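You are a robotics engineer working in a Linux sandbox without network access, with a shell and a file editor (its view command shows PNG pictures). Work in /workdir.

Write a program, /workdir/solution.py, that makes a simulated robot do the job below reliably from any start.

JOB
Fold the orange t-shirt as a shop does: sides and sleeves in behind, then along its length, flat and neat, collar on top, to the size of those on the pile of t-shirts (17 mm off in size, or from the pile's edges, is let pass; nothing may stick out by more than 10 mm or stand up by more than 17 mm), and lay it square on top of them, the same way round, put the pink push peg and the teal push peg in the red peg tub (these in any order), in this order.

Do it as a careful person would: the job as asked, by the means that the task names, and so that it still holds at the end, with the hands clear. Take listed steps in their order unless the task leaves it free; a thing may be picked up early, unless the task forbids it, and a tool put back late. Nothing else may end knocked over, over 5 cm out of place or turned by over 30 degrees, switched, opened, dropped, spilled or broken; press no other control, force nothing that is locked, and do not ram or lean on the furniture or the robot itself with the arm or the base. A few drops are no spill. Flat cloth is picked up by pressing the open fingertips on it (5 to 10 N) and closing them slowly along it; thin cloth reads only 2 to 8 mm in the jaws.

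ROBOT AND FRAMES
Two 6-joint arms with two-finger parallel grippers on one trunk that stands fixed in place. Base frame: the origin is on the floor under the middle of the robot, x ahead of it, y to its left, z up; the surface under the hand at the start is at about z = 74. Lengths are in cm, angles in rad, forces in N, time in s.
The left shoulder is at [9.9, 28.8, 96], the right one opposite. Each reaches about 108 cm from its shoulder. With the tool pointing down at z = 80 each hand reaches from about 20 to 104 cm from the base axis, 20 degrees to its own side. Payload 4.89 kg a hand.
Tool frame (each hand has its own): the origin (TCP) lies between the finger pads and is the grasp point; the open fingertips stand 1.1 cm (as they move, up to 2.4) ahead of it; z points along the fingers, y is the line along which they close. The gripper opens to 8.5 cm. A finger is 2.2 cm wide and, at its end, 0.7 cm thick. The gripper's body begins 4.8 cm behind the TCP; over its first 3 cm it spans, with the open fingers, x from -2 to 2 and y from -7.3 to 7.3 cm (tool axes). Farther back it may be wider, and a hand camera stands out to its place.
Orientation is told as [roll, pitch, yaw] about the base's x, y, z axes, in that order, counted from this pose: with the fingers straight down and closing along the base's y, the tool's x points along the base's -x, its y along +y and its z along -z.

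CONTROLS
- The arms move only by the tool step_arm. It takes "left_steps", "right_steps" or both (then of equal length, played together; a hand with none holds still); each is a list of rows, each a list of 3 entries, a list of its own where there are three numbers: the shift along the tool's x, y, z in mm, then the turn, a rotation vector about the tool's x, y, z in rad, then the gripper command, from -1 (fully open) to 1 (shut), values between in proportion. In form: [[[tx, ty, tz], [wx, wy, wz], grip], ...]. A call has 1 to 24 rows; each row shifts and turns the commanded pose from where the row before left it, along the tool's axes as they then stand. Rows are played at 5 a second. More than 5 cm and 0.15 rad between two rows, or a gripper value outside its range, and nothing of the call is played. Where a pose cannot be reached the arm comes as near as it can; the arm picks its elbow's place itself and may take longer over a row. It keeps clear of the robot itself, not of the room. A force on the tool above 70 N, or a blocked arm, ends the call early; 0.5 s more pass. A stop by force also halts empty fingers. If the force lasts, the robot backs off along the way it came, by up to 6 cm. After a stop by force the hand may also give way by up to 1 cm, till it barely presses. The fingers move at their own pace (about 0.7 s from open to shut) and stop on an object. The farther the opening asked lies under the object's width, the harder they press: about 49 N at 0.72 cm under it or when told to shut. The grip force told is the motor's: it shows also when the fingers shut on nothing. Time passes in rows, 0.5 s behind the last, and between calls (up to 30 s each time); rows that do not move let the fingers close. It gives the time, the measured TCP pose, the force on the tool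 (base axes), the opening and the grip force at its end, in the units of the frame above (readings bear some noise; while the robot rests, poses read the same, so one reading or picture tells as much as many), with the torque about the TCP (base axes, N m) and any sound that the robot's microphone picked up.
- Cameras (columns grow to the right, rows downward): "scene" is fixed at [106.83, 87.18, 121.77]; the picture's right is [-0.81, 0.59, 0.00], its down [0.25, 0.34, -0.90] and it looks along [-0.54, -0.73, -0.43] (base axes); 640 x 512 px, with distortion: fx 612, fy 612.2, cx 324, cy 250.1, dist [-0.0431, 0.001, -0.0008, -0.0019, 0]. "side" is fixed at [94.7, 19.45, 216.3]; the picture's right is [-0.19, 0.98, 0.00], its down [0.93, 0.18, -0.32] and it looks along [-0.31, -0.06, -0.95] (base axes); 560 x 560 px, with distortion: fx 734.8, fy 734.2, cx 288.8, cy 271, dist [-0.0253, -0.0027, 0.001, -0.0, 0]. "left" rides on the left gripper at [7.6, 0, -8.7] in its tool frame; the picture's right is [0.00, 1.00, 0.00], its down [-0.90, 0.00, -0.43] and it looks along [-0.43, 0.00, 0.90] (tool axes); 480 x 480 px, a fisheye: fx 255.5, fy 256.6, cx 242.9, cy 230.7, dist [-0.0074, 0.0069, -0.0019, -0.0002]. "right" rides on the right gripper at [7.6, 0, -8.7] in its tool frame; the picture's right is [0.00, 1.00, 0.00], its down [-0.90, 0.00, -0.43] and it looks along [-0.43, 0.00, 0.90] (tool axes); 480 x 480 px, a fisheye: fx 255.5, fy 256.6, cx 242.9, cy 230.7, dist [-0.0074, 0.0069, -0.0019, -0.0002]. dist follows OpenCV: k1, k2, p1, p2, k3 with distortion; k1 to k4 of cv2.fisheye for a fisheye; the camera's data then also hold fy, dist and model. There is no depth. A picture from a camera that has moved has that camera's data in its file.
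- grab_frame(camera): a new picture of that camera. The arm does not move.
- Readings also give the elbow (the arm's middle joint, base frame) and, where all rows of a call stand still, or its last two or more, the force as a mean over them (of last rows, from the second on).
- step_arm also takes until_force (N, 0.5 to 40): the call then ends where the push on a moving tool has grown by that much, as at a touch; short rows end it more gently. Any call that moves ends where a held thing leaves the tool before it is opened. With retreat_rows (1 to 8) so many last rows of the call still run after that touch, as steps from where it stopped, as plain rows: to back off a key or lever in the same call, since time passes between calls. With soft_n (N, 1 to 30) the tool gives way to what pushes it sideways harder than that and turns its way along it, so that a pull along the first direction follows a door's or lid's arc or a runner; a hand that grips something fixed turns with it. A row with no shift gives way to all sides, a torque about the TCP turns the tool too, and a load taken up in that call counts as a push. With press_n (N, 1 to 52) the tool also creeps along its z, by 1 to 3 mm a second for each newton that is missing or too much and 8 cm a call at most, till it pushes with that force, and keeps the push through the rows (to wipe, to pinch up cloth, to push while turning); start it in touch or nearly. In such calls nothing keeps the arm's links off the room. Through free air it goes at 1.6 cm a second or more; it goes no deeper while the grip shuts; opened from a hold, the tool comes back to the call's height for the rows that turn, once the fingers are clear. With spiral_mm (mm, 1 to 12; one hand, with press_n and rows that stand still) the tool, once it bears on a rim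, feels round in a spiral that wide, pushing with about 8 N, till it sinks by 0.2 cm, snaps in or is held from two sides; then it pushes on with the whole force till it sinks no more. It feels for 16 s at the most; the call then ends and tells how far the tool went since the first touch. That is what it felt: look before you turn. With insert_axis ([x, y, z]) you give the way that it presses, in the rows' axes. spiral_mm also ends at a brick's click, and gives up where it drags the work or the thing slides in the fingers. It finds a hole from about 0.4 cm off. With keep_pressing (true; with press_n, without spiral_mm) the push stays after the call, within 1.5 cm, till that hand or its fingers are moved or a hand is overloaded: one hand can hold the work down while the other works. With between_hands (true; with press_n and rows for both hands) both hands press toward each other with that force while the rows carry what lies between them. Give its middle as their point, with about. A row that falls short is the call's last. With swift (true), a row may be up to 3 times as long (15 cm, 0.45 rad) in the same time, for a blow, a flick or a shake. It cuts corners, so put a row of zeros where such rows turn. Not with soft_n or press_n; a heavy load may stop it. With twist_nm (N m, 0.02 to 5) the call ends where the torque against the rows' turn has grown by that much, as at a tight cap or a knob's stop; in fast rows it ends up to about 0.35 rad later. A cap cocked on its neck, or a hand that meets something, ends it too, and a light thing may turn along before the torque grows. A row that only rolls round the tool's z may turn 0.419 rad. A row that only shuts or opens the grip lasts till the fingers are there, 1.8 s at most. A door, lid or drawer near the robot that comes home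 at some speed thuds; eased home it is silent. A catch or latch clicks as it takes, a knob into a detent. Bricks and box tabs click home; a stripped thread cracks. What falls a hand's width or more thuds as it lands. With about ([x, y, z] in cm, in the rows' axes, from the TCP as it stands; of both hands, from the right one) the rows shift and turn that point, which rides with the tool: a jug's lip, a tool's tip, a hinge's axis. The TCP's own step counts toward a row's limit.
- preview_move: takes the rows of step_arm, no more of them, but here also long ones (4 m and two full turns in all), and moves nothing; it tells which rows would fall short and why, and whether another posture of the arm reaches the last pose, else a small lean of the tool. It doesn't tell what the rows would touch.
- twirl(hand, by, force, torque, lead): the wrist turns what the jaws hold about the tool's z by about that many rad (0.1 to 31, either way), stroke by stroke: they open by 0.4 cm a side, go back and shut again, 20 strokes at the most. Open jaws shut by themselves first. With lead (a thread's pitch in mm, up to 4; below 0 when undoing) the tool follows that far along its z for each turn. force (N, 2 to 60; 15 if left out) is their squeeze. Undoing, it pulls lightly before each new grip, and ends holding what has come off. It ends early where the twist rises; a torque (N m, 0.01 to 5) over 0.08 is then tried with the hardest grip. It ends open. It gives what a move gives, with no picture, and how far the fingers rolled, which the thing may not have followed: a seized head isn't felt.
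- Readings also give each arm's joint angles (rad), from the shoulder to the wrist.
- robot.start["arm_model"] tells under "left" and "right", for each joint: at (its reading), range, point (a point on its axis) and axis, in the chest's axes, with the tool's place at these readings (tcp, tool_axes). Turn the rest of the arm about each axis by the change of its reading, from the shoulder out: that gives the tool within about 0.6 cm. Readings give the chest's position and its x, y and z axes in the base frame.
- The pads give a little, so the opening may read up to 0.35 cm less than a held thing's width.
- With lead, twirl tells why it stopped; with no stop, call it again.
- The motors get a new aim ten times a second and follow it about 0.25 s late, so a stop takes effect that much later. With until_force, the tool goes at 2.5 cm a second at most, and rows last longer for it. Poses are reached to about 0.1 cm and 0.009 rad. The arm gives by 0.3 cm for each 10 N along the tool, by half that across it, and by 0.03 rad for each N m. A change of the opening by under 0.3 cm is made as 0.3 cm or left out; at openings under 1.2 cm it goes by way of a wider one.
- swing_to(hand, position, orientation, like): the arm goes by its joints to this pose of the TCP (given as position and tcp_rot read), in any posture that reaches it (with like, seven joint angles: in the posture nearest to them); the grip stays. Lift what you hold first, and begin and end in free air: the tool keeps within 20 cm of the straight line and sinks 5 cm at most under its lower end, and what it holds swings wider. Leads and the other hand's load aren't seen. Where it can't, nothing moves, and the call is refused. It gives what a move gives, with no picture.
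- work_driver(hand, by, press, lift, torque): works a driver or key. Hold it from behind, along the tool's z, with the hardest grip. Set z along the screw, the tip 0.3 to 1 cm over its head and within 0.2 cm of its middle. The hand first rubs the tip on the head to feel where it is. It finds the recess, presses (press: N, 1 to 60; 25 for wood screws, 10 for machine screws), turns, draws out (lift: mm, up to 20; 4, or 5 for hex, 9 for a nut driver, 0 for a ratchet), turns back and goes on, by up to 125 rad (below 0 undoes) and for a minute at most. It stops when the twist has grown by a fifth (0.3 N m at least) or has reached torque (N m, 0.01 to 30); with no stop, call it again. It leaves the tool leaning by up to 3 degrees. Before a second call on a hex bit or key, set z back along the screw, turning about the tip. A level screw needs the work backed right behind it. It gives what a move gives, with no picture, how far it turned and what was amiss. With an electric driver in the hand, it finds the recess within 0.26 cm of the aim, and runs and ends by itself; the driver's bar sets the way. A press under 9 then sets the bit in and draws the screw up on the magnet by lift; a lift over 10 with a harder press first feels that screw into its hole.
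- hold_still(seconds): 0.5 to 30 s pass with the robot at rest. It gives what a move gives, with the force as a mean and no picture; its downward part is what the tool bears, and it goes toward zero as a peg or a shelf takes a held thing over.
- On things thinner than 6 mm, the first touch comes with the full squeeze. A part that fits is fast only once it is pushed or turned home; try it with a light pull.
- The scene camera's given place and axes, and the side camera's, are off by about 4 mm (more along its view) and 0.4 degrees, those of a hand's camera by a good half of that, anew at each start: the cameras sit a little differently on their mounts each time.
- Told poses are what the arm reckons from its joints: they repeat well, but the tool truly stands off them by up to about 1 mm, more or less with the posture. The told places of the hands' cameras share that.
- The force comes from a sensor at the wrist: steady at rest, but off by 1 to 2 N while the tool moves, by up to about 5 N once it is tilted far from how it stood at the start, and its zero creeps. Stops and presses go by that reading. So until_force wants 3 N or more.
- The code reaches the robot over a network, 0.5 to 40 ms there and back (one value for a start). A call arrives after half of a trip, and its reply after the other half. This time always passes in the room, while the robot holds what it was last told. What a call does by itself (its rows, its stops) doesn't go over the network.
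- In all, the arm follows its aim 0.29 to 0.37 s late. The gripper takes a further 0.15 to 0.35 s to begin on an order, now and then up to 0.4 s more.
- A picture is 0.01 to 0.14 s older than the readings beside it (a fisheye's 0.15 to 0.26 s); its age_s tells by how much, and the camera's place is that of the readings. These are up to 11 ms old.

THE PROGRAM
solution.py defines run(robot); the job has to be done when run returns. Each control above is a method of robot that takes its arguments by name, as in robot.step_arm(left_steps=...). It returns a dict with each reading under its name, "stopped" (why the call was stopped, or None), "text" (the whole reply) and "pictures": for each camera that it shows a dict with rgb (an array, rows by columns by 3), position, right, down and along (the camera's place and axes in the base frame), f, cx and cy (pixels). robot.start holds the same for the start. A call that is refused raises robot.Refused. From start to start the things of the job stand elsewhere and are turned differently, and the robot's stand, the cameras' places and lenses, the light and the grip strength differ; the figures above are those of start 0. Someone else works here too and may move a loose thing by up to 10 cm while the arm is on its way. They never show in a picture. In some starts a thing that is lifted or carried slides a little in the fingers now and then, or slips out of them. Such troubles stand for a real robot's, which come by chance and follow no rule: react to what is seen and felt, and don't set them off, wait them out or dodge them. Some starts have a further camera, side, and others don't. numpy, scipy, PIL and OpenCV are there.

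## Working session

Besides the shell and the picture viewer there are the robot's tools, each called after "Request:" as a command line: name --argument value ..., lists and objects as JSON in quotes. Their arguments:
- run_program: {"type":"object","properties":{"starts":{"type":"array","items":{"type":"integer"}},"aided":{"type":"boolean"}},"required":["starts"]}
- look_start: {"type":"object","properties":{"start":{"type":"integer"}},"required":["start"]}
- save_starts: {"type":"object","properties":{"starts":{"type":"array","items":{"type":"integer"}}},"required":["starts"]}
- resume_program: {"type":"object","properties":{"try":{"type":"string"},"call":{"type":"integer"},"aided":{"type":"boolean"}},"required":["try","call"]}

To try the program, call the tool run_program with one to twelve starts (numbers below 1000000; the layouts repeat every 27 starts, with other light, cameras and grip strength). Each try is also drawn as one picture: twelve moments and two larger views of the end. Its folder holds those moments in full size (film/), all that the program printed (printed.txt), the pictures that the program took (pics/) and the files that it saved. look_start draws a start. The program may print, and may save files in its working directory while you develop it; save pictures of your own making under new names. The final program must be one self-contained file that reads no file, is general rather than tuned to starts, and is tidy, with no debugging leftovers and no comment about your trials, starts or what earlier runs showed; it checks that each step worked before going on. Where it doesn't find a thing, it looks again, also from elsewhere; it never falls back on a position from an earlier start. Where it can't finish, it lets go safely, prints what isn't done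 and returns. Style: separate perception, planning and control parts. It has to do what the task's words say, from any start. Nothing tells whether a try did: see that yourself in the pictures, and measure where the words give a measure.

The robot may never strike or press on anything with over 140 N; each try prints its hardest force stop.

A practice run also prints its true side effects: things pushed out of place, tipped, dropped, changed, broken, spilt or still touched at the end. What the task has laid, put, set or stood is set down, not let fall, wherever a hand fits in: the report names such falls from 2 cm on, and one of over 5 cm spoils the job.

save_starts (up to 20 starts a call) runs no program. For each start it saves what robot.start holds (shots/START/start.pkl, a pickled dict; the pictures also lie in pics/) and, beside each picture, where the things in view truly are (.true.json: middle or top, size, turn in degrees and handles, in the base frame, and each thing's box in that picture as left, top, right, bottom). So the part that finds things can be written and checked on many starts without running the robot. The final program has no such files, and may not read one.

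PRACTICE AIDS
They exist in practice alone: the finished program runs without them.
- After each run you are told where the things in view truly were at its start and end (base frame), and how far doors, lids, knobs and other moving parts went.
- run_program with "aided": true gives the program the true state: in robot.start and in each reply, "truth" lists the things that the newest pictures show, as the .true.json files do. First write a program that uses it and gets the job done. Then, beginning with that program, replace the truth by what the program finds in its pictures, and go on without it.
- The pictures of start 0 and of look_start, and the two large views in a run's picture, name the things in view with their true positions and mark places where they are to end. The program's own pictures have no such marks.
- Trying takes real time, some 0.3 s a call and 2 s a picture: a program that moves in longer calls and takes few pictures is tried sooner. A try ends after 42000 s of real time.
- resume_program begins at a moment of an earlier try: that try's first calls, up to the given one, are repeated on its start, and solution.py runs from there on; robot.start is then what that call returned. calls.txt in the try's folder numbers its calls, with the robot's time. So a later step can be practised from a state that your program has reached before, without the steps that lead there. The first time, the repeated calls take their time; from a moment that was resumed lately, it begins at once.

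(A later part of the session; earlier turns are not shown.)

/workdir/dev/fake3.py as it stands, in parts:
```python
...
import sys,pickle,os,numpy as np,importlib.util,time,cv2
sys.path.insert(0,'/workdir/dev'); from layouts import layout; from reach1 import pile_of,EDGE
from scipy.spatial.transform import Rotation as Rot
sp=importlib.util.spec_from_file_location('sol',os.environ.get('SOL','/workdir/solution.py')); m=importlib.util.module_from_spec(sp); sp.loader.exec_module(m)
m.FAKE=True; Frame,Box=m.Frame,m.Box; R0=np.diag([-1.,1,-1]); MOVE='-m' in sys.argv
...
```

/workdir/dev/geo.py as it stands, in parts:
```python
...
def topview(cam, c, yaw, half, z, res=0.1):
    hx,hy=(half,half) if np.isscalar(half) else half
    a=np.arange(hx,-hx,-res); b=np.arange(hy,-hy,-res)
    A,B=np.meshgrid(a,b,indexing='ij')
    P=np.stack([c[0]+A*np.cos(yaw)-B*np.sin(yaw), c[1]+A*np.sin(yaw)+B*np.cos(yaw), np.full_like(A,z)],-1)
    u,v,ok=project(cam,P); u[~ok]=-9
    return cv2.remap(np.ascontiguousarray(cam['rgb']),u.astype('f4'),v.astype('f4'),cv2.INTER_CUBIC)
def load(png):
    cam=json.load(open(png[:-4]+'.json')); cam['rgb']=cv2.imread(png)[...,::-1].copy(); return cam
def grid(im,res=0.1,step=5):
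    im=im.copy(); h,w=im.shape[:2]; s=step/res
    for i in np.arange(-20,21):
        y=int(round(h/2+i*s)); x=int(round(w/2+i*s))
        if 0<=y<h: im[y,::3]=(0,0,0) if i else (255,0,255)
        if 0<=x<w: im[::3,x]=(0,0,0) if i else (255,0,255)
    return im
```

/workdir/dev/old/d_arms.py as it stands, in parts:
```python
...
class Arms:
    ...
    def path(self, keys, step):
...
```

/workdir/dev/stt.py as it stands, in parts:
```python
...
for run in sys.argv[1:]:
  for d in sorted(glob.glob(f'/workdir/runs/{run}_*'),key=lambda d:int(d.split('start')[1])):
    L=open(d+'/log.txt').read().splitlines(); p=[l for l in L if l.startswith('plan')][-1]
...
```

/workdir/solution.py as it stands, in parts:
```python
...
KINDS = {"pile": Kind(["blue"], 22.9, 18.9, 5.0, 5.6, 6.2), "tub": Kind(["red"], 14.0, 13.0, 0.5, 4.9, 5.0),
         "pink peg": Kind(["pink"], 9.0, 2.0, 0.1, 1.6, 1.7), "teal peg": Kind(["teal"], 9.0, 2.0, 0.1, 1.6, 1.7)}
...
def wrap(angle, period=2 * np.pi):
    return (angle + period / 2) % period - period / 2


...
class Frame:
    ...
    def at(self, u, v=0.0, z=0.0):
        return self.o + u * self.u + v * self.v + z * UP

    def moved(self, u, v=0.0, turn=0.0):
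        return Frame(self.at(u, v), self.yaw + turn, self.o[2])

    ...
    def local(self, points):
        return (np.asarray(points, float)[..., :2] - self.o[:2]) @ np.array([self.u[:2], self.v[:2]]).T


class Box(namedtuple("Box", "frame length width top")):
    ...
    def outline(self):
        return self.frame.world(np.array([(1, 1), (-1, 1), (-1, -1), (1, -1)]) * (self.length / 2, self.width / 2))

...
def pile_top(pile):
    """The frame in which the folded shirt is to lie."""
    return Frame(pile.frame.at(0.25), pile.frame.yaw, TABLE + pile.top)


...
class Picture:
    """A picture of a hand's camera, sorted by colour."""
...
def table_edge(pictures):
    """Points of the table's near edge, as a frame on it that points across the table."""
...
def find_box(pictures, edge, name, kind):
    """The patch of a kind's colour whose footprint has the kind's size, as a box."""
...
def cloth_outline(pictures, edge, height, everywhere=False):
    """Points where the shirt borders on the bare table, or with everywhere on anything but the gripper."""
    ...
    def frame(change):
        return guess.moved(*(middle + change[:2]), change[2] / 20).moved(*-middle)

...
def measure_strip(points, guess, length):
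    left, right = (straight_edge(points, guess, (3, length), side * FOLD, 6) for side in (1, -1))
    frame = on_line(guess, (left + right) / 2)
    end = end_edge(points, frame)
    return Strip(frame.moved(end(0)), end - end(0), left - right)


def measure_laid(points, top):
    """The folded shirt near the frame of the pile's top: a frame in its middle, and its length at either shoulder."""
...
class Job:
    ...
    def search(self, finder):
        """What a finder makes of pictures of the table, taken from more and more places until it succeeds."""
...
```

Request:
run_program --starts '[1026,1027,1029,1037,1038,1043,1047,1048,1030,1036,1042,1051]' --aided false

```text
start 1026: the program ran to its end; ended at 321 s after 141 calls; force stops 0; side effects: none; picture: runs/024_start1026/film.png
truly, at the start (base frame, cm): orange t-shirt middle [72.7, 5.3, 74.2], its own corners (two of the hem, then the upper outer ends) [[47.7, 19.0, 74.2], [51.7, -14.0, 74.2], [87.1, -18.4, 74.3], [81.1, 31.7, 74.3]], the middle of its top edge [92.8, 7.7, 74.2], 100% lying open; pink push peg middle [55.0, 38.9, 74.8], turned 28.0 degrees; red peg tub top [71.6, 47.3, 74.4], turned -126.0 degrees; teal push peg middle [51.9, -24.8, 74.8], turned -50.0 degrees; red peg tub middle [71.6, 47.3, 76.5], turned -126.0 degrees; folded blue t-shirt middle [73.6, -40.4, 79.2], turned -60.0 degrees; folded yellow t-shirt middle [73.7, -40.1, 77.1], turned -58.0 degrees; folded green t-shirt middle [73.6, -40.9, 75.0], turned -61.0 degrees
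truly, at the end (base frame, cm): orange t-shirt middle [72.4, -40.0, 81.4], its own corners (two of the hem, then the upper outer ends) [[78.5, -34.9, 81.7], [78.4, -36.4, 80.8], [73.1, -33.5, 82.4], [76.5, -42.6, 81.1]], the middle of its top edge [81.5, -33.8, 80.4], 27% lying open; pink push peg middle [70.2, 48.5, 75.2], turned 55.0 degrees; red peg tub top [71.6, 47.3, 74.4], turned -126.0 degrees; teal push peg middle [73.5, 46.5, 75.2], turned 54.0 degrees; red peg tub middle [71.6, 47.3, 76.5], turned -126.0 degrees; folded blue t-shirt middle [73.6, -40.4, 79.2], turned -59.0 degrees; folded yellow t-shirt middle [73.7, -40.1, 77.1], turned -58.0 degrees; folded green t-shirt middle [73.6, -40.9, 75.0], turned -61.0 degrees

start 1027: the program ran to its end; ended at 360 s after 178 calls; force stops 0; side effects: none; picture: runs/024_start1027/film.png
truly, at the start (base frame, cm): orange t-shirt middle [82.5, -3.8, 74.2], its own corners (two of the hem, then the upper outer ends) [[57.1, 9.2, 74.2], [62.1, -23.7, 74.2], [97.6, -27.1, 74.3], [90.1, 22.8, 74.3]], the middle of its top edge [102.6, -0.8, 74.2], 100% lying open; pink push peg middle [60.3, 28.2, 74.8], turned -85.0 degrees; red peg tub top [74.8, 27.7, 74.4], turned -103.0 degrees; teal push peg middle [63.2, -50.1, 74.8], turned 142.0 degrees; red peg tub middle [74.8, 27.7, 76.5], turned -103.0 degrees
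truly, at the end (base frame, cm): orange t-shirt middle [80.9, -40.7, 81.3], its own corners (two of the hem, then the upper outer ends) [[89.0, -39.2, 81.0], [89.3, -45.4, 81.4], [83.5, -35.8, 81.3], [83.9, -46.3, 81.6]], the middle of its top edge [92.2, -42.8, 80.4], 29% lying open; pink push peg middle [72.9, 27.5, 75.2], turned 76.0 degrees; red peg tub top [74.8, 27.7, 74.4], turned -103.0 degrees; teal push peg middle [76.9, 26.8, 75.2], turned -104.0 degrees; folded blue t-shirt middle [81.8, -41.1, 79.2], turned -95.0 degrees; folded yellow t-shirt middle [82.5, -40.9, 77.1], turned -94.0 degrees; folded green t-shirt middle [82.6, -41.0, 75.0], turned -94.0 degrees

start 1029: the program ran to its end; ended at 351 s after 172 calls; force stops 0; side effects: none; picture: runs/024_start1029/film.png
truly, at the start (base frame, cm): orange t-shirt middle [78.6, 5.1, 74.2], its own corners (two of the hem, then the upper outer ends) [[53.6, 18.8, 74.2], [57.6, -14.3, 74.2], [93.1, -18.6, 74.3], [86.9, 31.5, 74.3]], the middle of its top edge [98.7, 7.5, 74.2], 100% lying open; pink push peg middle [62.1, 38.3, 74.8], turned -58.0 degrees; red peg tub top [78.5, 46.5, 74.4], turned -97.0 degrees; teal push peg middle [57.7, -23.1, 74.8], turned 60.0 degrees; red peg tub middle [78.5, 46.5, 76.5], turned -97.0 degrees; folded blue t-shirt middle [78.6, -32.0, 79.2], turned -109.0 degrees; folded yellow t-shirt middle [79.1, -31.9, 77.1], turned -108.0 degrees; folded green t-shirt middle [78.4, -32.1, 75.0], turned -111.0 degrees
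truly, at the end (base frame, cm): orange t-shirt middle [75.6, -31.9, 81.3], its own corners (two of the hem, then the upper outer ends) [[83.6, -33.6, 80.8], [81.8, -37.6, 81.2], [77.3, -27.6, 81.7], [77.7, -39.0, 81.6]], the middle of its top edge [86.0, -36.9, 80.4], 28% lying open; pink push peg middle [76.5, 46.7, 75.2], turned 83.0 degrees; red peg tub top [78.5, 46.5, 74.4], turned -97.0 degrees; teal push peg middle [80.4, 46.4, 75.2], turned 83.0 degrees; red peg tub middle [78.5, 46.5, 76.5], turned -97.0 degrees; folded blue t-shirt middle [76.7, -32.6, 79.2], turned -109.0 degrees; folded yellow t-shirt middle [77.3, -32.4, 77.1], turned -109.0 degrees; folded green t-shirt middle [77.1, -32.9, 75.0], turned -110.0 degrees

start 1037: the program ran to its end; ended at 306 s after 146 calls; force stops 0; side effects: none; picture: runs/024_start1037/film.png
truly, at the start (base frame, cm): orange t-shirt middle [76.3, -11.5, 74.2], its own corners (two of the hem, then the upper outer ends) [[50.7, 1.0, 74.2], [56.3, -31.9, 74.2], [91.9, -34.4, 74.3], [83.3, 15.3, 74.3]], the middle of its top edge [96.3, -8.1, 74.2], 100% lying open; pink push peg middle [53.2, 35.6, 74.8], turned -13.0 degrees; red peg tub top [60.6, 16.3, 74.4], turned -61.0 degrees; teal push peg middle [52.1, -46.4, 74.8], turned 50.0 degrees; folded blue t-shirt middle [71.8, -52.4, 79.2], turned -95.0 degrees; folded yellow t-shirt middle [72.4, -52.2, 77.1], turned -94.0 degrees; folded green t-shirt middle [71.8, -53.0, 75.0], turned -97.0 degrees; red peg tub middle [60.6, 16.3, 76.5], turned -61.0 degrees
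truly, at the end (base frame, cm): orange t-shirt middle [69.6, -52.5, 81.2], its own corners (two of the hem, then the upper outer ends) [[78.2, -50.5, 81.0], [77.9, -55.8, 81.2], [71.9, -47.3, 81.2], [73.5, -57.7, 81.6]], the middle of its top edge [81.2, -54.0, 80.4], 28% lying open; pink push peg middle [62.4, 17.2, 75.2], turned -60.0 degrees; red peg tub top [60.6, 16.3, 74.4], turned -61.0 degrees; teal push peg middle [59.1, 15.2, 75.2], turned -61.0 degrees; folded blue t-shirt middle [70.3, -52.1, 79.2], turned -94.0 degrees; folded yellow t-shirt middle [70.9, -51.7, 77.1], turned -92.0 degrees; folded green t-shirt middle [70.6, -51.8, 75.0], turned -94.0 degrees

start 1038: the program ran to its end; ended at 317 s after 153 calls; force stops 0; side effects: none; picture: runs/024_start1038/film.png
truly, at the start (base frame, cm): orange t-shirt middle [72.5, 11.5, 74.2], its own corners (two of the hem, then the upper outer ends) [[48.1, 26.3, 74.2], [50.8, -6.9, 74.2], [86.0, -12.7, 74.3], [81.9, 37.6, 74.3]], the middle of its top edge [92.7, 13.2, 74.2], 100% lying open; pink push peg middle [60.1, 59.8, 74.8], turned -98.0 degrees; red peg tub top [57.1, 38.7, 74.4], turned -108.0 degrees; teal push peg middle [56.9, -21.2, 74.8], turned 24.0 degrees; red peg tub middle [57.1, 38.7, 76.5], turned -108.0 degrees
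truly, at the end (base frame, cm): orange t-shirt middle [81.7, -27.8, 81.3], its own corners (two of the hem, then the upper outer ends) [[89.4, -22.7, 81.3], [89.3, -28.8, 81.3], [84.6, -22.9, 81.4], [86.0, -32.7, 82.0]], the middle of its top edge [93.3, -26.5, 80.7], 28% lying open; pink push peg middle [55.2, 39.3, 75.2], turned -109.0 degrees; red peg tub top [57.1, 38.7, 74.4], turned -108.0 degrees; teal push peg middle [58.8, 38.1, 75.2], turned 71.0 degrees; red peg tub middle [57.1, 38.7, 76.5], turned -108.0 degrees

start 1043: the program ran to its end; ended at 365 s after 180 calls; force stops 0; side effects: none; picture: runs/024_start1043/film.png
truly, at the start (base frame, cm): orange t-shirt middle [83.6, 10.1, 74.2], its own corners (two of the hem, then the upper outer ends) [[58.6, 23.8, 74.2], [62.7, -9.3, 74.2], [98.1, -13.6, 74.3], [91.9, 36.5, 74.3]], the middle of its top edge [103.7, 12.5, 74.2], 100% lying open; pink push peg middle [66.5, 52.4, 74.8], turned -91.0 degrees; red peg tub top [77.3, 46.5, 74.4], turned -94.0 degrees; teal push peg middle [66.5, -18.8, 74.8], turned 10.0 degrees; red peg tub middle [77.3, 46.5, 76.5], turned -94.0 degrees; folded blue t-shirt middle [73.8, -36.4, 79.2], turned -92.0 degrees; folded yellow t-shirt middle [74.4, -36.0, 77.1], turned -91.0 degrees; folded green t-shirt middle [73.8, -36.8, 75.0], turned -94.0 degrees
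truly, at the end (base frame, cm): orange t-shirt middle [72.4, -35.7, 81.4], its own corners (two of the hem, then the upper outer ends) [[79.2, -32.7, 81.1], [79.9, -39.2, 81.4], [75.6, -32.4, 81.0], [76.3, -41.0, 81.8]], the middle of its top edge [83.7, -36.7, 81.1], 27% lying open; pink push peg middle [74.7, 46.5, 75.2], turned -93.0 degrees; red peg tub top [76.9, 46.5, 74.4], turned -94.0 degrees; teal push peg middle [78.5, 46.1, 75.2], turned 86.0 degrees; folded blue t-shirt middle [73.6, -35.5, 79.2], turned -92.0 degrees; red peg tub middle [76.9, 46.5, 76.5], turned -94.0 degrees; folded yellow t-shirt middle [74.1, -35.1, 77.1], turned -91.0 degrees; folded green t-shirt middle [73.5, -35.8, 75.0], turned -94.0 degrees

start 1047: the program ran to its end; ended at 329 s after 166 calls; force stops 0; side effects: none; picture: runs/024_start1047/film.png
truly, at the start (base frame, cm): orange t-shirt middle [67.2, 2.4, 74.2], its own corners (two of the hem, then the upper outer ends) [[42.0, 15.7, 74.2], [46.5, -17.3, 74.2], [82.0, -21.1, 74.3], [75.2, 28.9, 74.3]], the middle of its top edge [87.3, 5.1, 74.2], 100% lying open; pink push peg middle [48.4, 26.7, 74.8], turned 62.0 degrees; red peg tub top [63.1, 36.4, 74.4], turned -87.0 degrees; teal push peg middle [56.0, -22.7, 74.8], turned -6.0 degrees; red peg tub middle [63.1, 36.4, 76.5], turned -87.0 degrees; folded blue t-shirt middle [70.5, -43.4, 79.2], turned -110.0 degrees; folded yellow t-shirt middle [71.0, -43.2, 77.1], turned -109.0 degrees; folded green t-shirt middle [70.3, -43.4, 75.0], turned -112.0 degrees
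truly, at the end (base frame, cm): orange t-shirt middle [69.0, -42.9, 81.5], its own corners (two of the hem, then the upper outer ends) [[78.1, -42.0, 81.5], [74.3, -49.6, 81.1], [72.3, -39.4, 81.9], [71.9, -48.8, 81.9]], the middle of its top edge [79.8, -47.4, 80.6], 27% lying open; pink push peg middle [65.0, 36.4, 75.2], turned -87.0 degrees; red peg tub top [63.1, 36.4, 74.4], turned -87.0 degrees; teal push peg middle [61.0, 36.3, 75.2], turned -88.0 degrees; folded blue t-shirt middle [69.8, -43.4, 79.2], turned -109.0 degrees; folded yellow t-shirt middle [70.4, -43.2, 77.1], turned -108.0 degrees; red peg tub middle [63.1, 36.4, 76.5], turned -87.0 degrees; folded green t-shirt middle [69.9, -43.3, 75.0], turned -110.0 degrees

start 1048: the program ran to its end; ended at 332 s after 164 calls; force stops 0; side effects: none; picture: runs/024_start1048/film.png
truly, at the start (base frame, cm): orange t-shirt middle [80.3, -1.9, 74.2], its own corners (two of the hem, then the upper outer ends) [[56.7, 14.0, 74.2], [57.7, -19.3, 74.2], [92.6, -26.8, 74.3], [91.0, 23.7, 74.3]], the middle of its top edge [100.6, -1.3, 74.2], 100% lying open; pink push peg middle [58.0, 30.6, 74.8], turned 125.0 degrees; red peg tub top [78.8, 42.9, 74.4], turned -61.0 degrees; teal push peg middle [59.4, -43.2, 74.8], turned -57.0 degrees; red peg tub middle [78.8, 42.9, 76.5], turned -61.0 degrees; folded blue t-shirt middle [81.7, -39.7, 79.2], turned -74.0 degrees; folded yellow t-shirt middle [82.1, -39.0, 77.1], turned -72.0 degrees; folded green t-shirt middle [81.8, -39.6, 75.0], turned -75.0 degrees
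truly, at the end (base frame, cm): orange t-shirt middle [80.1, -39.4, 81.4], its own corners (two of the hem, then the upper outer ends) [[87.3, -34.9, 81.2], [87.9, -38.4, 81.0], [82.7, -32.6, 81.7], [83.2, -41.3, 81.2]], the middle of its top edge [90.8, -35.9, 80.8], 28% lying open; pink push peg middle [80.5, 43.6, 75.2], turned 120.0 degrees; red peg tub top [78.8, 42.9, 74.4], turned -61.0 degrees; teal push peg middle [77.4, 41.2, 75.2], turned -61.0 degrees; red peg tub middle [78.8, 42.9, 76.5], turned -61.0 degrees; folded blue t-shirt middle [81.0, -39.2, 79.2], turned -72.0 degrees; folded yellow t-shirt middle [81.3, -38.5, 77.1], turned -71.0 degrees; folded green t-shirt middle [81.0, -38.7, 75.0], turned -74.0 degrees

start 1030: the program ran to its end; ended at 312 s after 145 calls; force stops 0; side effects: none; picture: runs/024_start1030/film.png
truly, at the start (base frame, cm): orange t-shirt middle [84.6, -8.6, 74.2], its own corners (two of the hem, then the upper outer ends) [[58.9, 3.8, 74.2], [64.7, -29.0, 74.2], [100.2, -31.5, 74.3], [91.5, 18.2, 74.3]], the middle of its top edge [104.6, -5.1, 74.2], 100% lying open; pink push peg middle [70.5, 17.0, 74.8], turned 79.0 degrees; red peg tub top [75.7, 36.3, 74.4], turned -118.0 degrees; teal push peg middle [61.2, -39.6, 74.8], turned 18.0 degrees; red peg tub middle [75.7, 36.3, 76.5], turned -118.0 degrees
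truly, at the end (base frame, cm): orange t-shirt middle [80.9, -43.8, 81.3], its own corners (two of the hem, then the upper outer ends) [[89.5, -44.5, 80.9], [85.7, -50.4, 81.4], [82.9, -39.2, 81.1], [84.8, -50.1, 82.0]], the middle of its top edge [91.5, -48.8, 80.6], 28% lying open; pink push peg middle [73.8, 37.0, 75.2], turned -121.0 degrees; red peg tub top [75.7, 36.3, 74.4], turned -118.0 degrees; teal push peg middle [77.5, 35.2, 75.2], turned 61.0 degrees; folded blue t-shirt middle [82.1, -44.6, 79.2], turned -104.0 degrees; red peg tub middle [75.7, 36.3, 76.5], turned -118.0 degrees; folded yellow t-shirt middle [82.8, -44.7, 77.1], turned -102.0 degrees; folded green t-shirt middle [82.7, -44.2, 75.0], turned -102.0 degrees

start 1036: the program ran to its end; ended at 355 s after 172 calls; force stops 0; side effects: none; picture: runs/024_start1036/film.png
truly, at the start (base frame, cm): orange t-shirt middle [80.5, 4.9, 74.2], its own corners (two of the hem, then the upper outer ends) [[57.6, 21.9, 74.2], [57.1, -11.4, 74.2], [91.6, -20.5, 74.3], [92.3, 29.9, 74.3]], the middle of its top edge [100.8, 4.6, 74.2], 100% lying open; pink push peg middle [65.1, 48.5, 74.8], turned -54.0 degrees; red peg tub top [81.0, 45.9, 74.4], turned -76.0 degrees; teal push peg middle [54.0, -28.8, 74.8], turned -99.0 degrees; red peg tub middle [81.0, 45.9, 76.5], turned -76.0 degrees; folded blue t-shirt middle [73.7, -40.9, 79.2], turned -100.0 degrees; folded yellow t-shirt middle [74.3, -41.3, 77.1], turned -99.0 degrees; folded green t-shirt middle [73.6, -41.7, 75.0], turned -102.0 degrees
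truly, at the end (base frame, cm): orange t-shirt middle [72.1, -40.5, 81.4], its own corners (two of the hem, then the upper outer ends) [[80.5, -39.1, 81.0], [79.8, -46.6, 81.3], [75.2, -35.5, 81.3], [75.5, -46.0, 82.0]], the middle of its top edge [82.8, -42.9, 80.9], 25% lying open; pink push peg middle [82.7, 46.3, 75.2], turned -76.0 degrees; red peg tub top [81.0, 45.9, 74.4], turned -76.0 degrees; teal push peg middle [78.9, 45.5, 75.2], turned 104.0 degrees; folded blue t-shirt middle [73.2, -40.2, 79.2], turned -95.0 degrees; folded yellow t-shirt middle [73.7, -40.0, 77.1], turned -94.0 degrees; folded green t-shirt middle [73.2, -40.7, 75.0], turned -96.0 degrees; red peg tub middle [81.0, 45.9, 76.5], turned -76.0 degrees

start 1042: the program ran to its end; ended at 335 s after 181 calls; force stops 0; side effects: none; picture: runs/024_start1042/film.png
truly, at the start (base frame, cm): orange t-shirt middle [79.8, 12.0, 74.2], its own corners (two of the hem, then the upper outer ends) [[55.0, 26.1, 74.2], [58.5, -7.0, 74.2], [93.9, -11.9, 74.3], [88.6, 38.3, 74.3]], the middle of its top edge [100.0, 14.1, 74.2], 100% lying open; pink push peg middle [63.7, 55.8, 74.8], turned -126.0 degrees; red peg tub top [80.5, 47.1, 74.4], turned -121.0 degrees; teal push peg middle [68.4, -16.8, 74.8], turned -146.0 degrees; red peg tub middle [80.5, 47.1, 76.5], turned -121.0 degrees; folded blue t-shirt middle [79.4, -33.8, 79.2], turned -108.0 degrees; folded yellow t-shirt middle [79.9, -33.7, 77.1], turned -107.0 degrees; folded green t-shirt middle [79.2, -34.0, 75.0], turned -109.0 degrees
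truly, at the end (base frame, cm): orange t-shirt middle [76.3, -32.1, 81.0], its own corners (two of the hem, then the upper outer ends) [[83.3, -32.3, 80.4], [67.0, -24.9, 75.4], [69.3, -43.9, 78.5], [79.9, -39.8, 81.3]], the middle of its top edge [88.7, -38.4, 78.8], 34% lying open; pink push peg middle [63.7, 55.8, 74.8], turned -126.0 degrees; red peg tub top [80.5, 47.1, 74.4], turned -121.0 degrees; teal push peg middle [61.9, -48.0, 74.8], turned -180.0 degrees; folded blue t-shirt middle [76.9, -36.0, 79.2], turned -111.0 degrees; red peg tub middle [80.5, 47.1, 76.5], turned -121.0 degrees; folded yellow t-shirt middle [77.4, -35.7, 77.1], turned -110.0 degrees; folded green t-shirt middle [75.9, -35.5, 75.0], turned -112.0 degrees
Stopped because the pile is not seen. Not done: folding the shirt onto the pile; putting the pink peg in the tub; putting the teal peg in the tub.

start 1051: the program ran to its end; ended at 344 s after 168 calls; force stops 0; side effects: none; picture: runs/024_start1051/film.png
truly, at the start (base frame, cm): orange t-shirt middle [70.6, 2.0, 74.2], its own corners (two of the hem, then the upper outer ends) [[45.1, 14.8, 74.2], [50.3, -18.1, 74.2], [85.9, -21.1, 74.3], [78.0, 28.7, 74.3]], the middle of its top edge [90.6, 5.2, 74.2], 100% lying open; pink push peg middle [64.9, 44.3, 74.8], turned 128.0 degrees; red peg tub top [59.6, 26.4, 74.4], turned -89.0 degrees; teal push peg middle [48.1, -37.8, 74.8], turned 18.0 degrees; red peg tub middle [59.6, 26.4, 76.5], turned -89.0 degrees; folded blue t-shirt middle [68.7, -42.5, 79.2], turned -93.0 degrees; folded yellow t-shirt middle [69.2, -42.2, 77.1], turned -92.0 degrees; folded green t-shirt middle [68.6, -43.0, 75.0], turned -95.0 degrees
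truly, at the end (base frame, cm): orange t-shirt middle [67.0, -42.1, 81.3], its own corners (two of the hem, then the upper outer ends) [[74.8, -41.2, 80.9], [75.2, -48.5, 80.9], [67.4, -38.5, 81.6], [72.3, -47.0, 81.6]], the middle of its top edge [78.5, -42.3, 80.4], 28% lying open; pink push peg middle [61.6, 26.4, 75.2], turned 91.0 degrees; red peg tub top [59.6, 26.4, 74.4], turned -89.0 degrees; teal push peg middle [57.8, 26.5, 75.2], turned -90.0 degrees; folded blue t-shirt middle [68.1, -42.3, 79.2], turned -89.0 degrees; folded yellow t-shirt middle [68.8, -41.6, 77.1], turned -88.0 degrees; folded green t-shirt middle [68.1, -42.3, 75.0], turned -90.0 degrees; red peg tub middle [59.6, 26.4, 76.5], turned -89.0 degrees
```

```bash
cd /workdir && cat runs/024_*/printed.txt; ls runs/024_start1042 runs/024_start1042/pics; cat runs/024_start1042/calls.txt | cut -c1-160 | sed -n 1,12p; cat dev/geo.py; cat dev/pm.py
```

```text
Stopped because the pile is not seen. Not done: folding the shirt onto the pile; putting the pink peg in the tub; putting the teal peg in the tub.
runs/024_start1042:
calls.txt
film
film.png
pics
printed.txt
solution.py

runs/024_start1042/pics:
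000_left.json
000_left.png
000_right.json
000_right.png
000_scene.json
000_scene.png
000_side.json
000_side.png
002_left.json
002_left.png
003_right.json
003_right.png
006_left.json
006_left.png
007_right.json
007_right.png
009_right.json
009_right.png
013_right.json
013_right.png
024_right.json
024_right.png
027_left.json
027_left.png
028_right.json
028_right.png
044_left.json
044_left.png
045_right.json
045_right.png
058_left.json
058_left.png
059_right.json
059_right.png
072_right.json
072_right.png
074_right.json
074_right.png
080_right.json
080_right.png
082_right.json
082_right.png
084_left.json
084_left.png
092_right.json
092_right.png
095_left.json
095_left.png
102_right.json
102_right.png
105_left.json
105_left.png
113_left.json
113_left.png
114_right.json
114_right.png
138_right.json
138_right.png
145_right.json
145_right.png
153_right.json
153_right.png
155_right.json
155_right.png
158_left.json
158_left.png
159_right.json
159_right.png
161_left.json
161_left.png
162_right.json
162_right.png
164_right.json
164_right.png
166_right.json
166_right.png
168_left.json
168_left.png
169_right.json
169_right.png
171_left.json
171_left.png
172_right.json
172_right.png
174_right.json
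174_right.png
179_right.json
179_right.png
181_left.json
181_left.png
182_right.json
182_right.png
184_left.json
184_left.png
185_right.json
185_right.png
187_left.json
187_left.png
188_right.json
188_right.png
191_left.json
191_left.png
192_right.json
192_right.png
194_left.json
194_left.png
195_right.json
195_right.png
198_right.json
198_right.png
200_left.json
200_left.png
201_right.json
201_right.png
203_left.json
203_left.png
204_right.json
204_right.png
206_left.json
206_left.png
207_right.json
207_right.png
210_left.json
210_left.png
211_right.json
211_right.png
213_left.json
213_left.png
214_right.json
214_right.png
1 2.5 s step_arm
2 2.5 s grab_frame
3 2.6 s grab_frame
4 5.9 s step_arm
5 6.0 s grab_frame
6 6.0 s grab_frame
7 8.6 s step_arm
8 8.6 s grab_frame
9 11.4 s step_arm
10 13.3 s step_arm
11 13.3 s grab_frame
12 18.5 s step_arm
import numpy as np, cv2, pickle, json
def project(cam, P):
    P=np.asarray(P,float); d=P-np.asarray(cam['position'])
    x=d@np.asarray(cam['right']); y=d@np.asarray(cam['down']); z=d@np.asarray(cam['along'])
    k=np.asarray(cam.get('dist',[0]*5),float)
    if cam.get('model')=='fisheye':
        r=np.hypot(x,y)+1e-9; th=np.arctan2(r,z); t2=th*th
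        td=th*(1+t2*(k[0]+t2*(k[1]+t2*(k[2]+t2*k[3]))))
        u=x/r*td; v=y/r*td; ok=th<1.15
    else:
        zz=np.maximum(z,1e-3); a=x/zz; b=y/zz; r2=a*a+b*b
        g=1+r2*(k[0]+r2*(k[1]+r2*k[4]))
        u=a*g+2*k[2]*a*b+k[3]*(r2+2*a*a); v=b*g+k[2]*(r2+2*b*b)+2*k[3]*a*b; ok=(z>1)&(r2<1)
    return cam['f']*u+cam['cx'], cam.get('fy',cam['f'])*v+cam['cy'], ok
def topview(cam, c, yaw, half, z, res=0.1):
    hx,hy=(half,half) if np.isscalar(half) else half
    a=np.arange(hx,-hx,-res); b=np.arange(hy,-hy,-res)
    A,B=np.meshgrid(a,b,indexing='ij')
    P=np.stack([c[0]+A*np.cos(yaw)-B*np.sin(yaw), c[1]+A*np.sin(yaw)+B*np.cos(yaw), np.full_like(A,z)],-1)
    u,v,ok=project(cam,P); u[~ok]=-9
    return cv2.remap(np.ascontiguousarray(cam['rgb']),u.astype('f4'),v.astype('f4'),cv2.INTER_CUBIC)
def load(png):
    cam=json.load(open(png[:-4]+'.json')); cam['rgb']=cv2.imread(png)[...,::-1].copy(); return cam
def grid(im,res=0.1,step=5):
    im=im.copy(); h,w=im.shape[:2]; s=step/res
    for i in np.arange(-20,21):
        y=int(round(h/2+i*s)); x=int(round(w/2+i*s))
        if 0<=y<h: im[y,::3]=(0,0,0) if i else (255,0,255)
        if 0<=x<w: im[::3,x]=(0,0,0) if i else (255,0,255)
    return im
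import sys,cv2,numpy as np,glob
# pm.py cols path[:crop] ...
cols=int(sys.argv[1]); S=1560//cols; ims=[]
for a in sys.argv[2:]:
    n,*c=a.split(':'); f=glob.glob('/workdir/runs/'+n+'*.png'); im=cv2.imread(f[0]) if f else np.zeros((480,480,3),'u1')
    if c: x0,y0,x1,y1=map(int,c[0].split(',')); im=im[y0:y1,x0:x1]
    k=S/max(im.shape[:2]); im=cv2.resize(im,None,fx=k,fy=k,interpolation=cv2.INTER_CUBIC if k>1 else cv2.INTER_AREA)
    im=(255*(im/255.)**0.75).astype('u1'); cv2.putText(im,n[-26:],(3,14),0,.5,(0,255,255),1); ims.append(im)
H=max(i.shape[0] for i in ims); W=max(i.shape[1] for i in ims)
ims=[cv2.copyMakeBorder(i,0,H-i.shape[0],0,W-i.shape[1],0) for i in ims]
while len(ims)%cols: ims.append(ims[0]*0)
cv2.imwrite('/workdir/view/a.jpg',np.vstack([np.hstack(ims[i:i+cols]) for i in range(0,len(ims),cols)]),[1,88])
```

View /workdir/runs/024_start1042/film.png

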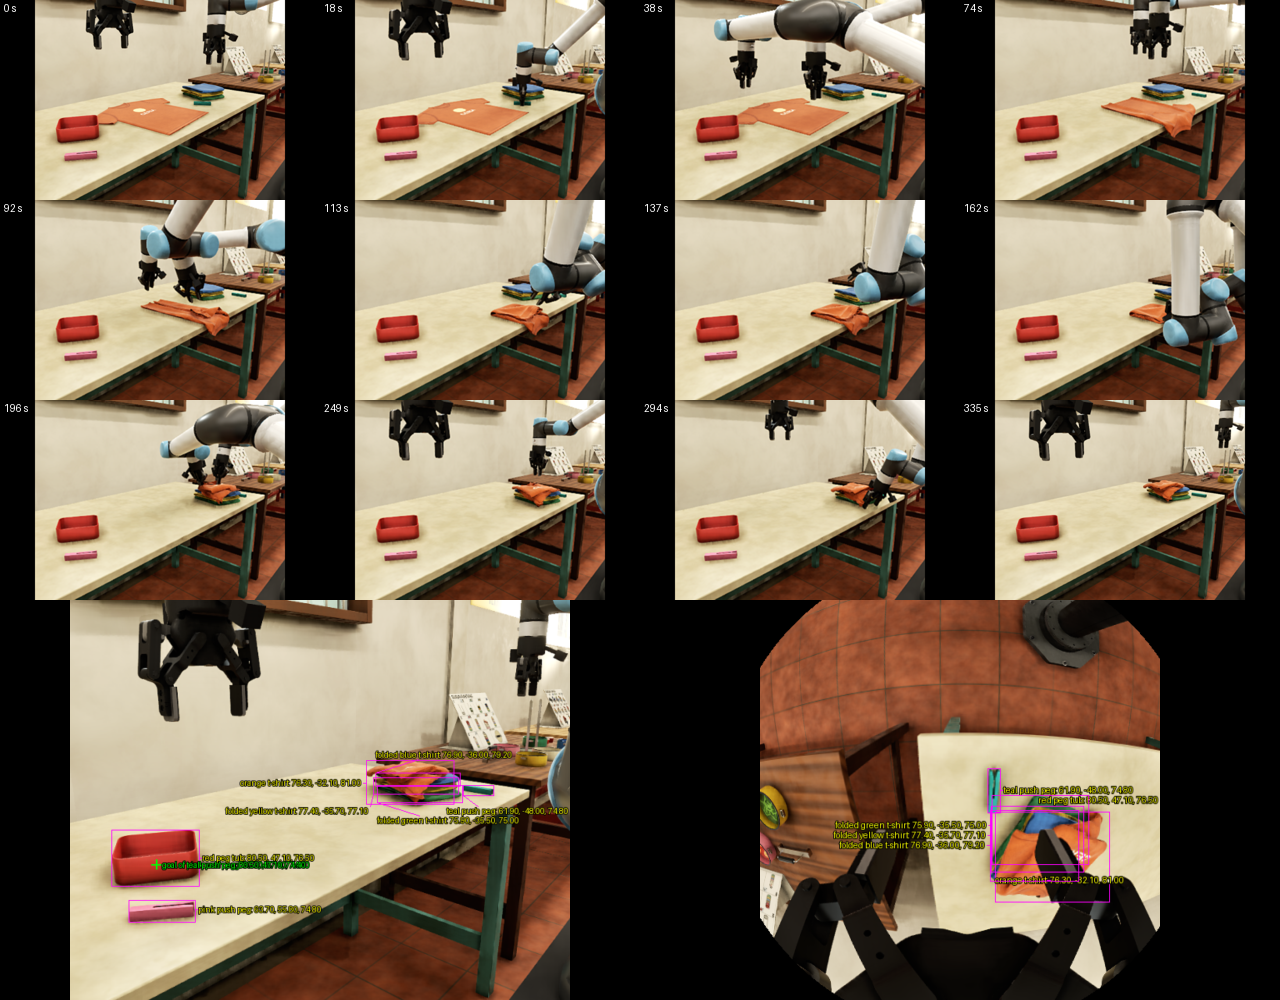

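```bash
cd /workdir && R=024_start1042; python3 dev/pm.py 4 $R/pics/044_left $R/pics/045_right $R/pics/058_left $R/pics/059_right $R/pics/072_right $R/pics/084_left $R/pics/092_right $R/pics/095_left $R/pics/105_left $R/pics/113_left $R/pics/114_right $R/pics/138_right; sed -n 60,100p runs/$R/calls.txt | tr '\n' ';'; ls runs/$R/film
```

```text
60 125.0 s step_arm;61 126.8 s step_arm;62 126.8 s grab_frame;63 128.0 s step_arm;64 128.0 s grab_frame;65 132.6 s step_arm;66 132.6 s grab_frame;67 136.6 s step_arm;68 138.8 s step_arm;69 141.9 s step_arm;70 144.8 s step_arm;71 149.2 s step_arm;72 149.2 s grab_frame;73 153.2 s step_arm;74 153.2 s grab_frame;75 157.2 s step_arm;76 159.4 s step_arm;77 161.9 s step_arm;78 164.7 s step_arm;79 169.2 s step_arm;80 169.2 s grab_frame;81 173.1 s step_arm;82 173.1 s grab_frame;83 177.3 s step_arm;84 179.6 s step_arm;85 182.7 s step_arm;86 183.7 s step_arm;87 186.7 s step_arm;88 190.4 s step_arm;89 190.4 s grab_frame;90 190.5 s grab_frame;91 191.6 s step_arm;92 195.8 s step_arm;93 198.6 s step_arm;94 200.2 s step_arm;95 204.7 s step_arm;96 207.2 s step_arm;97 209.6 s step_arm;98 212.0 s step_arm;99 214.1 s step_arm;100 218.6 s step_arm;00_0s.png
01_18s.png
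02_38s.png
03_74s.png
04_92s.png
05_113s.png
06_137s.png
07_162s.png
08_196s.png
09_249s.png
10_294s.png
11_335s.png
```

View /workdir/view/a.jpg

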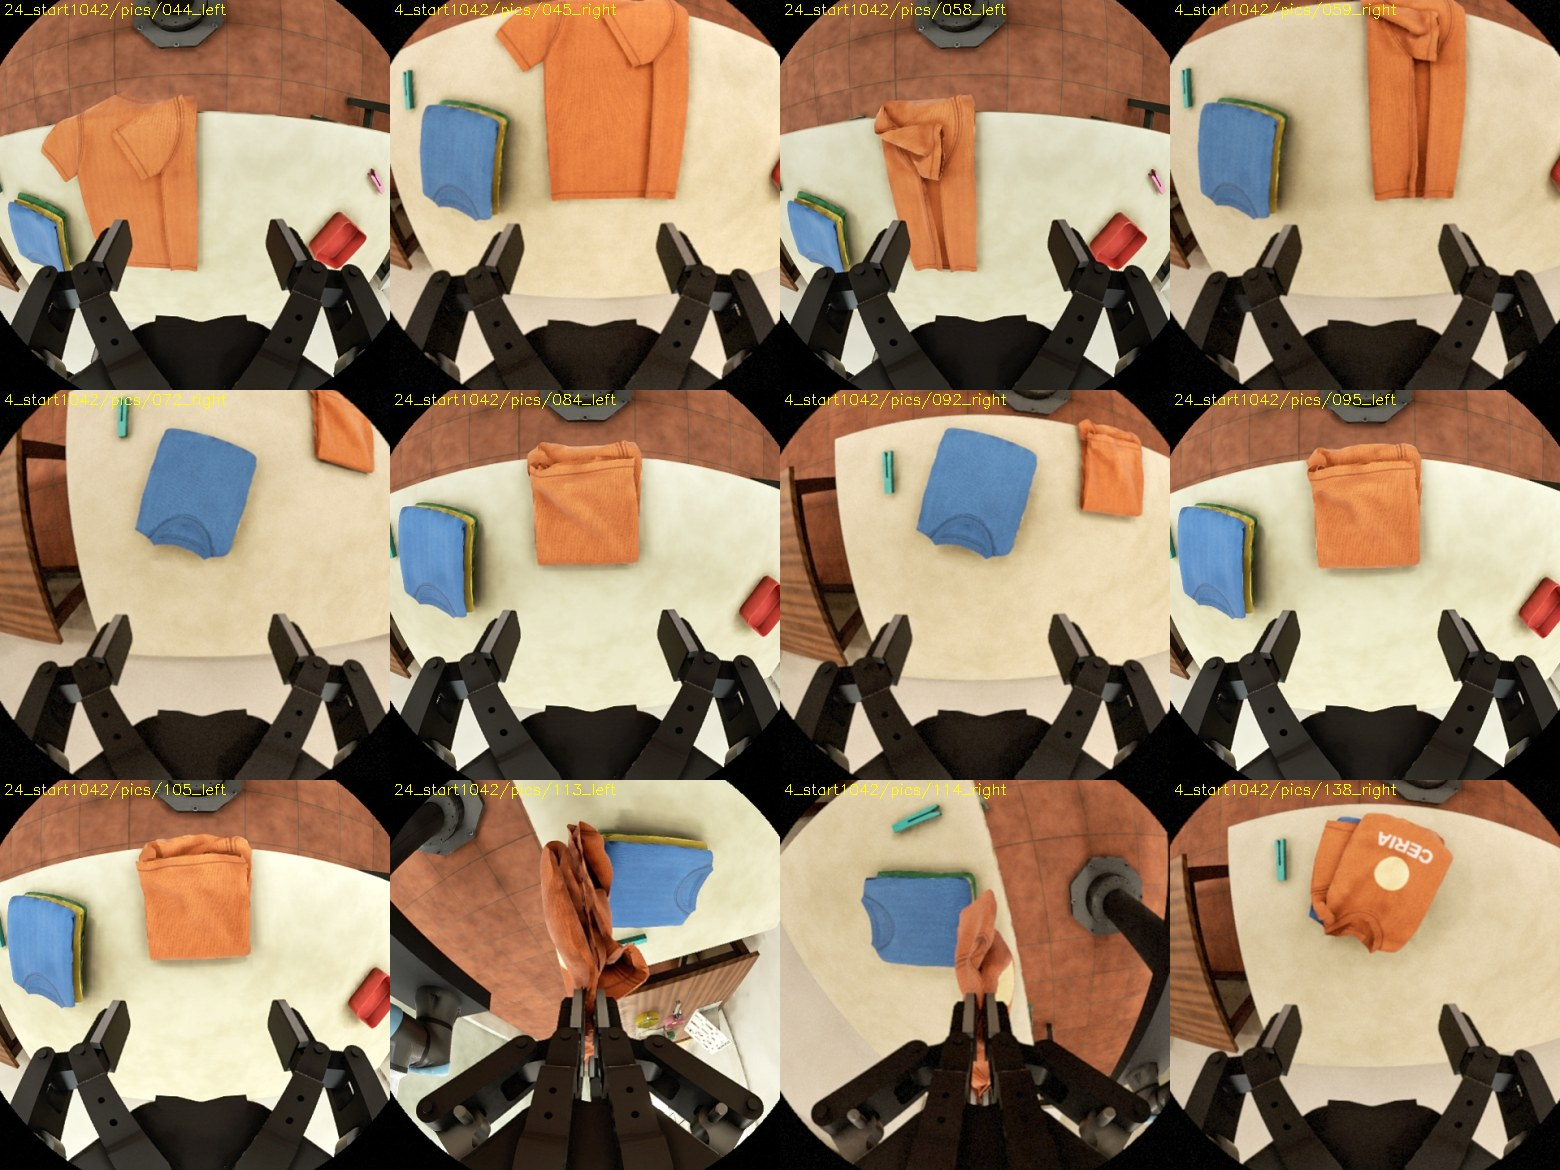

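```bash
cd /workdir && cat > dev/ver.py <<'E'
# ver.py run : finds, in an unaided run, the packet views and the views of the laid shirt; measures the last; view/a.jpg (laid), view/b.jpg (packets)
import sys,glob,os,re,numpy as np,cv2,importlib.util
sys.path.insert(0,'/workdir/dev'); from geo import *
sp=importlib.util.spec_from_file_location('s','/workdir/solution.py'); m=importlib.util.module_from_spec(sp); sp.loader.exec_module(m)
run=sys.argv[1]; A=[]; B=[]; S=390
for d in sorted(glob.glob(f'/workdir/runs/{run}_*'),key=lambda d:int(d.split('start')[1])):
    s=d.split('start')[1]; fs=[f for f in sorted(glob.glob(d+'/pics/*.png')) if re.search('left|right',f) and '/000' not in f]
    C=[load(f) for f in fs]; edge=m.table_edge([m.Picture(c) for c in C[:2]])
    k=[i for i,c in enumerate(C) if 'left' in fs[i] and abs(c['right'][0])>.7 and c['position'][1]<20 and i>8 and c['position'][2]>100][-1]   # hanging
    pile=None
    for i in range(k-1,0,-1):
        if 'right' in fs[i]:
            try: pile=m.find_box([m.Picture(C[i])],edge,'pile',m.KINDS['pile']); 
            except m.Trouble: continue
            if np.linalg.norm(np.array(C[i]['position'][:2])-pile.frame.o[:2])<9: break
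    top=m.pile_top(pile)
    pk=[i for i in range(k) if abs(C[i]['position'][2]-109.1)<.6 and C[i]['position'][0]<edge.o[0]+14 and i>6 and abs(C[i]['position'][1])<30 and int(fs[i].split('/')[-1][:3])>int(fs[k].split('/')[-1][:3])-40]
    ins=[i for i in range(k+2,len(C)) if 'right' in fs[i] and np.linalg.norm(np.array(C[i]['position'])-np.array(C[k+2]['position']))<.5]
    out=[]
    for i in ins:
        pts=m.cloth_outline([m.Picture(C[i])],edge,7.3,True)
        try:
            f,L=m.measure_laid(pts,top); w=m.measure_strip(pts[np.all(abs(top.local(pts))<(16,14),axis=1)],top.moved(-11.2),18).width
            q=pile.frame.local(pts); q=q[np.all(abs(q)<(16,14),axis=1)]
            out.append('%s at %s %.0f len %s w %s box u %.1f..%.1f v %.1f..%.1f'%(fs[i].split('/')[-1][:3],np.round(top.local(f.o),1),np.degrees(m.wrap(f.yaw-top.yaw)),np.round(L,1),np.round(w([0,20]),1),q[:,0].min(),q[:,0].max(),q[:,1].min(),q[:,1].max()))
        except m.Trouble as e: out.append(str(e))
    print(s,'scoops',len(pk),[fs[i].split('/')[-1][:-4] for i in pk],'looks',len(ins),'|',out[-1])
    t=grid(topview(C[ins[-1]],top.o,top.yaw,15,top.o[2]+1.3,30/S),30/S)[:S,:S].copy(); cv2.polylines(t,[np.int32(S/2-top.local(pile.outline())[:,::-1]*S/30)],True,(0,200,0),1); cv2.putText(t,s,(3,14),0,.5,(0,0,255),1); A.append(t)
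    for i in pk:
        c=edge.at(7,C[i]['position'][1]); t=grid(topview(C[i],c,edge.yaw,14,75.2,28/312),28/312)[:312,:312].copy(); cv2.line(t,(0,234),(312,234),(0,200,0)); cv2.putText(t,s+' '+fs[i].split('/')[-1][:3],(3,14),0,.5,(0,0,255),1); B.append(t)
for n,I,cols in (('a',A,4),('b',B,5)):
    while len(I)%cols: I.append(I[0]*0)
    cv2.imwrite(f'/workdir/view/{n}.jpg',np.vstack([np.hstack(I[i:i+cols]) for i in range(0,len(I),cols)])[...,::-1],[1,88])
E
python3 dev/ver.py 024
```

```text
1026 scoops 1 ['061_left'] looks 5 | 130 at [0.5 0.4] -1 len [20.7 22. ] w [18.5 17.4] box u -10.4..11.9 v -8.7..10.2
1027 scoops 1 ['076_right'] looks 4 | 136 at [0.2 0.1] -1 len [21.9 21.7] w [19.  18.4] box u -10.7..11.8 v -9.4..9.7
1029 scoops 1 ['085_left'] looks 3 | 137 at [0.2 0.3] -2 len [22.8 22.5] w [18.3 17.5] box u -11.3..12.2 v -8.8..9.8
1030 scoops 2 ['072_right', '082_right'] looks 2 | 124 at [-0.2  0.6] -2 len [22.4 21.8] w [19.5 17.1] box u -11.6..11.7 v -8.8..10.4
1036 scoops 1 ['085_right'] looks 3 | 137 at [-0.3 -0. ] 1 len [21.4 21.3] w [17.9 17.1] box u -11.0..10.9 v -9.0..8.9
1037 scoops 1 ['085_right'] looks 2 | 127 at [ 0.4 -0.4] 1 len [22.5 22.4] w [18.8 18.3] box u -10.8..12.2 v -9.9..9.0
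1038 scoops 1 ['083_left'] looks 3 | 134 at [0.3 0. ] -2 len [22.  22.1] w [18. 18.] box u -10.7..12.1 v -9.6..9.6
1042 scoops 3 ['084_left', '095_left', '105_left'] looks 3 | 153 at [ 0.4 -0. ] -1 len [23.5 24.6] w [22.1 20.9] box u -12.5..13.0 v -11.0..11.5
1043 scoops 2 ['085_left', '095_left'] looks 3 | 145 at [0.1 0. ] -0 len [22.  22.4] w [17.5 18.5] box u -11.0..11.7 v -9.3..9.4
1047 scoops 2 ['073_right', '099_left'] looks 3 | 150 at [0.1 0.2] 1 len [21.4 21.2] w [17.1 18.1] box u -10.6..11.5 v -9.3..9.4
1048 scoops 1 ['083_left'] looks 2 | 125 at [ 0.2 -0.2] -1 len [22.1 22.8] w [18.3 17.4] box u -11.2..12.1 v -9.2..9.2
1051 scoops 3 ['074_right', '086_left', '097_left'] looks 4 | 154 at [0.2 0.2] -1 len [21.9 21.9] w [18.8 18.7] box u -10.9..11.8 v -9.4..9.9
```

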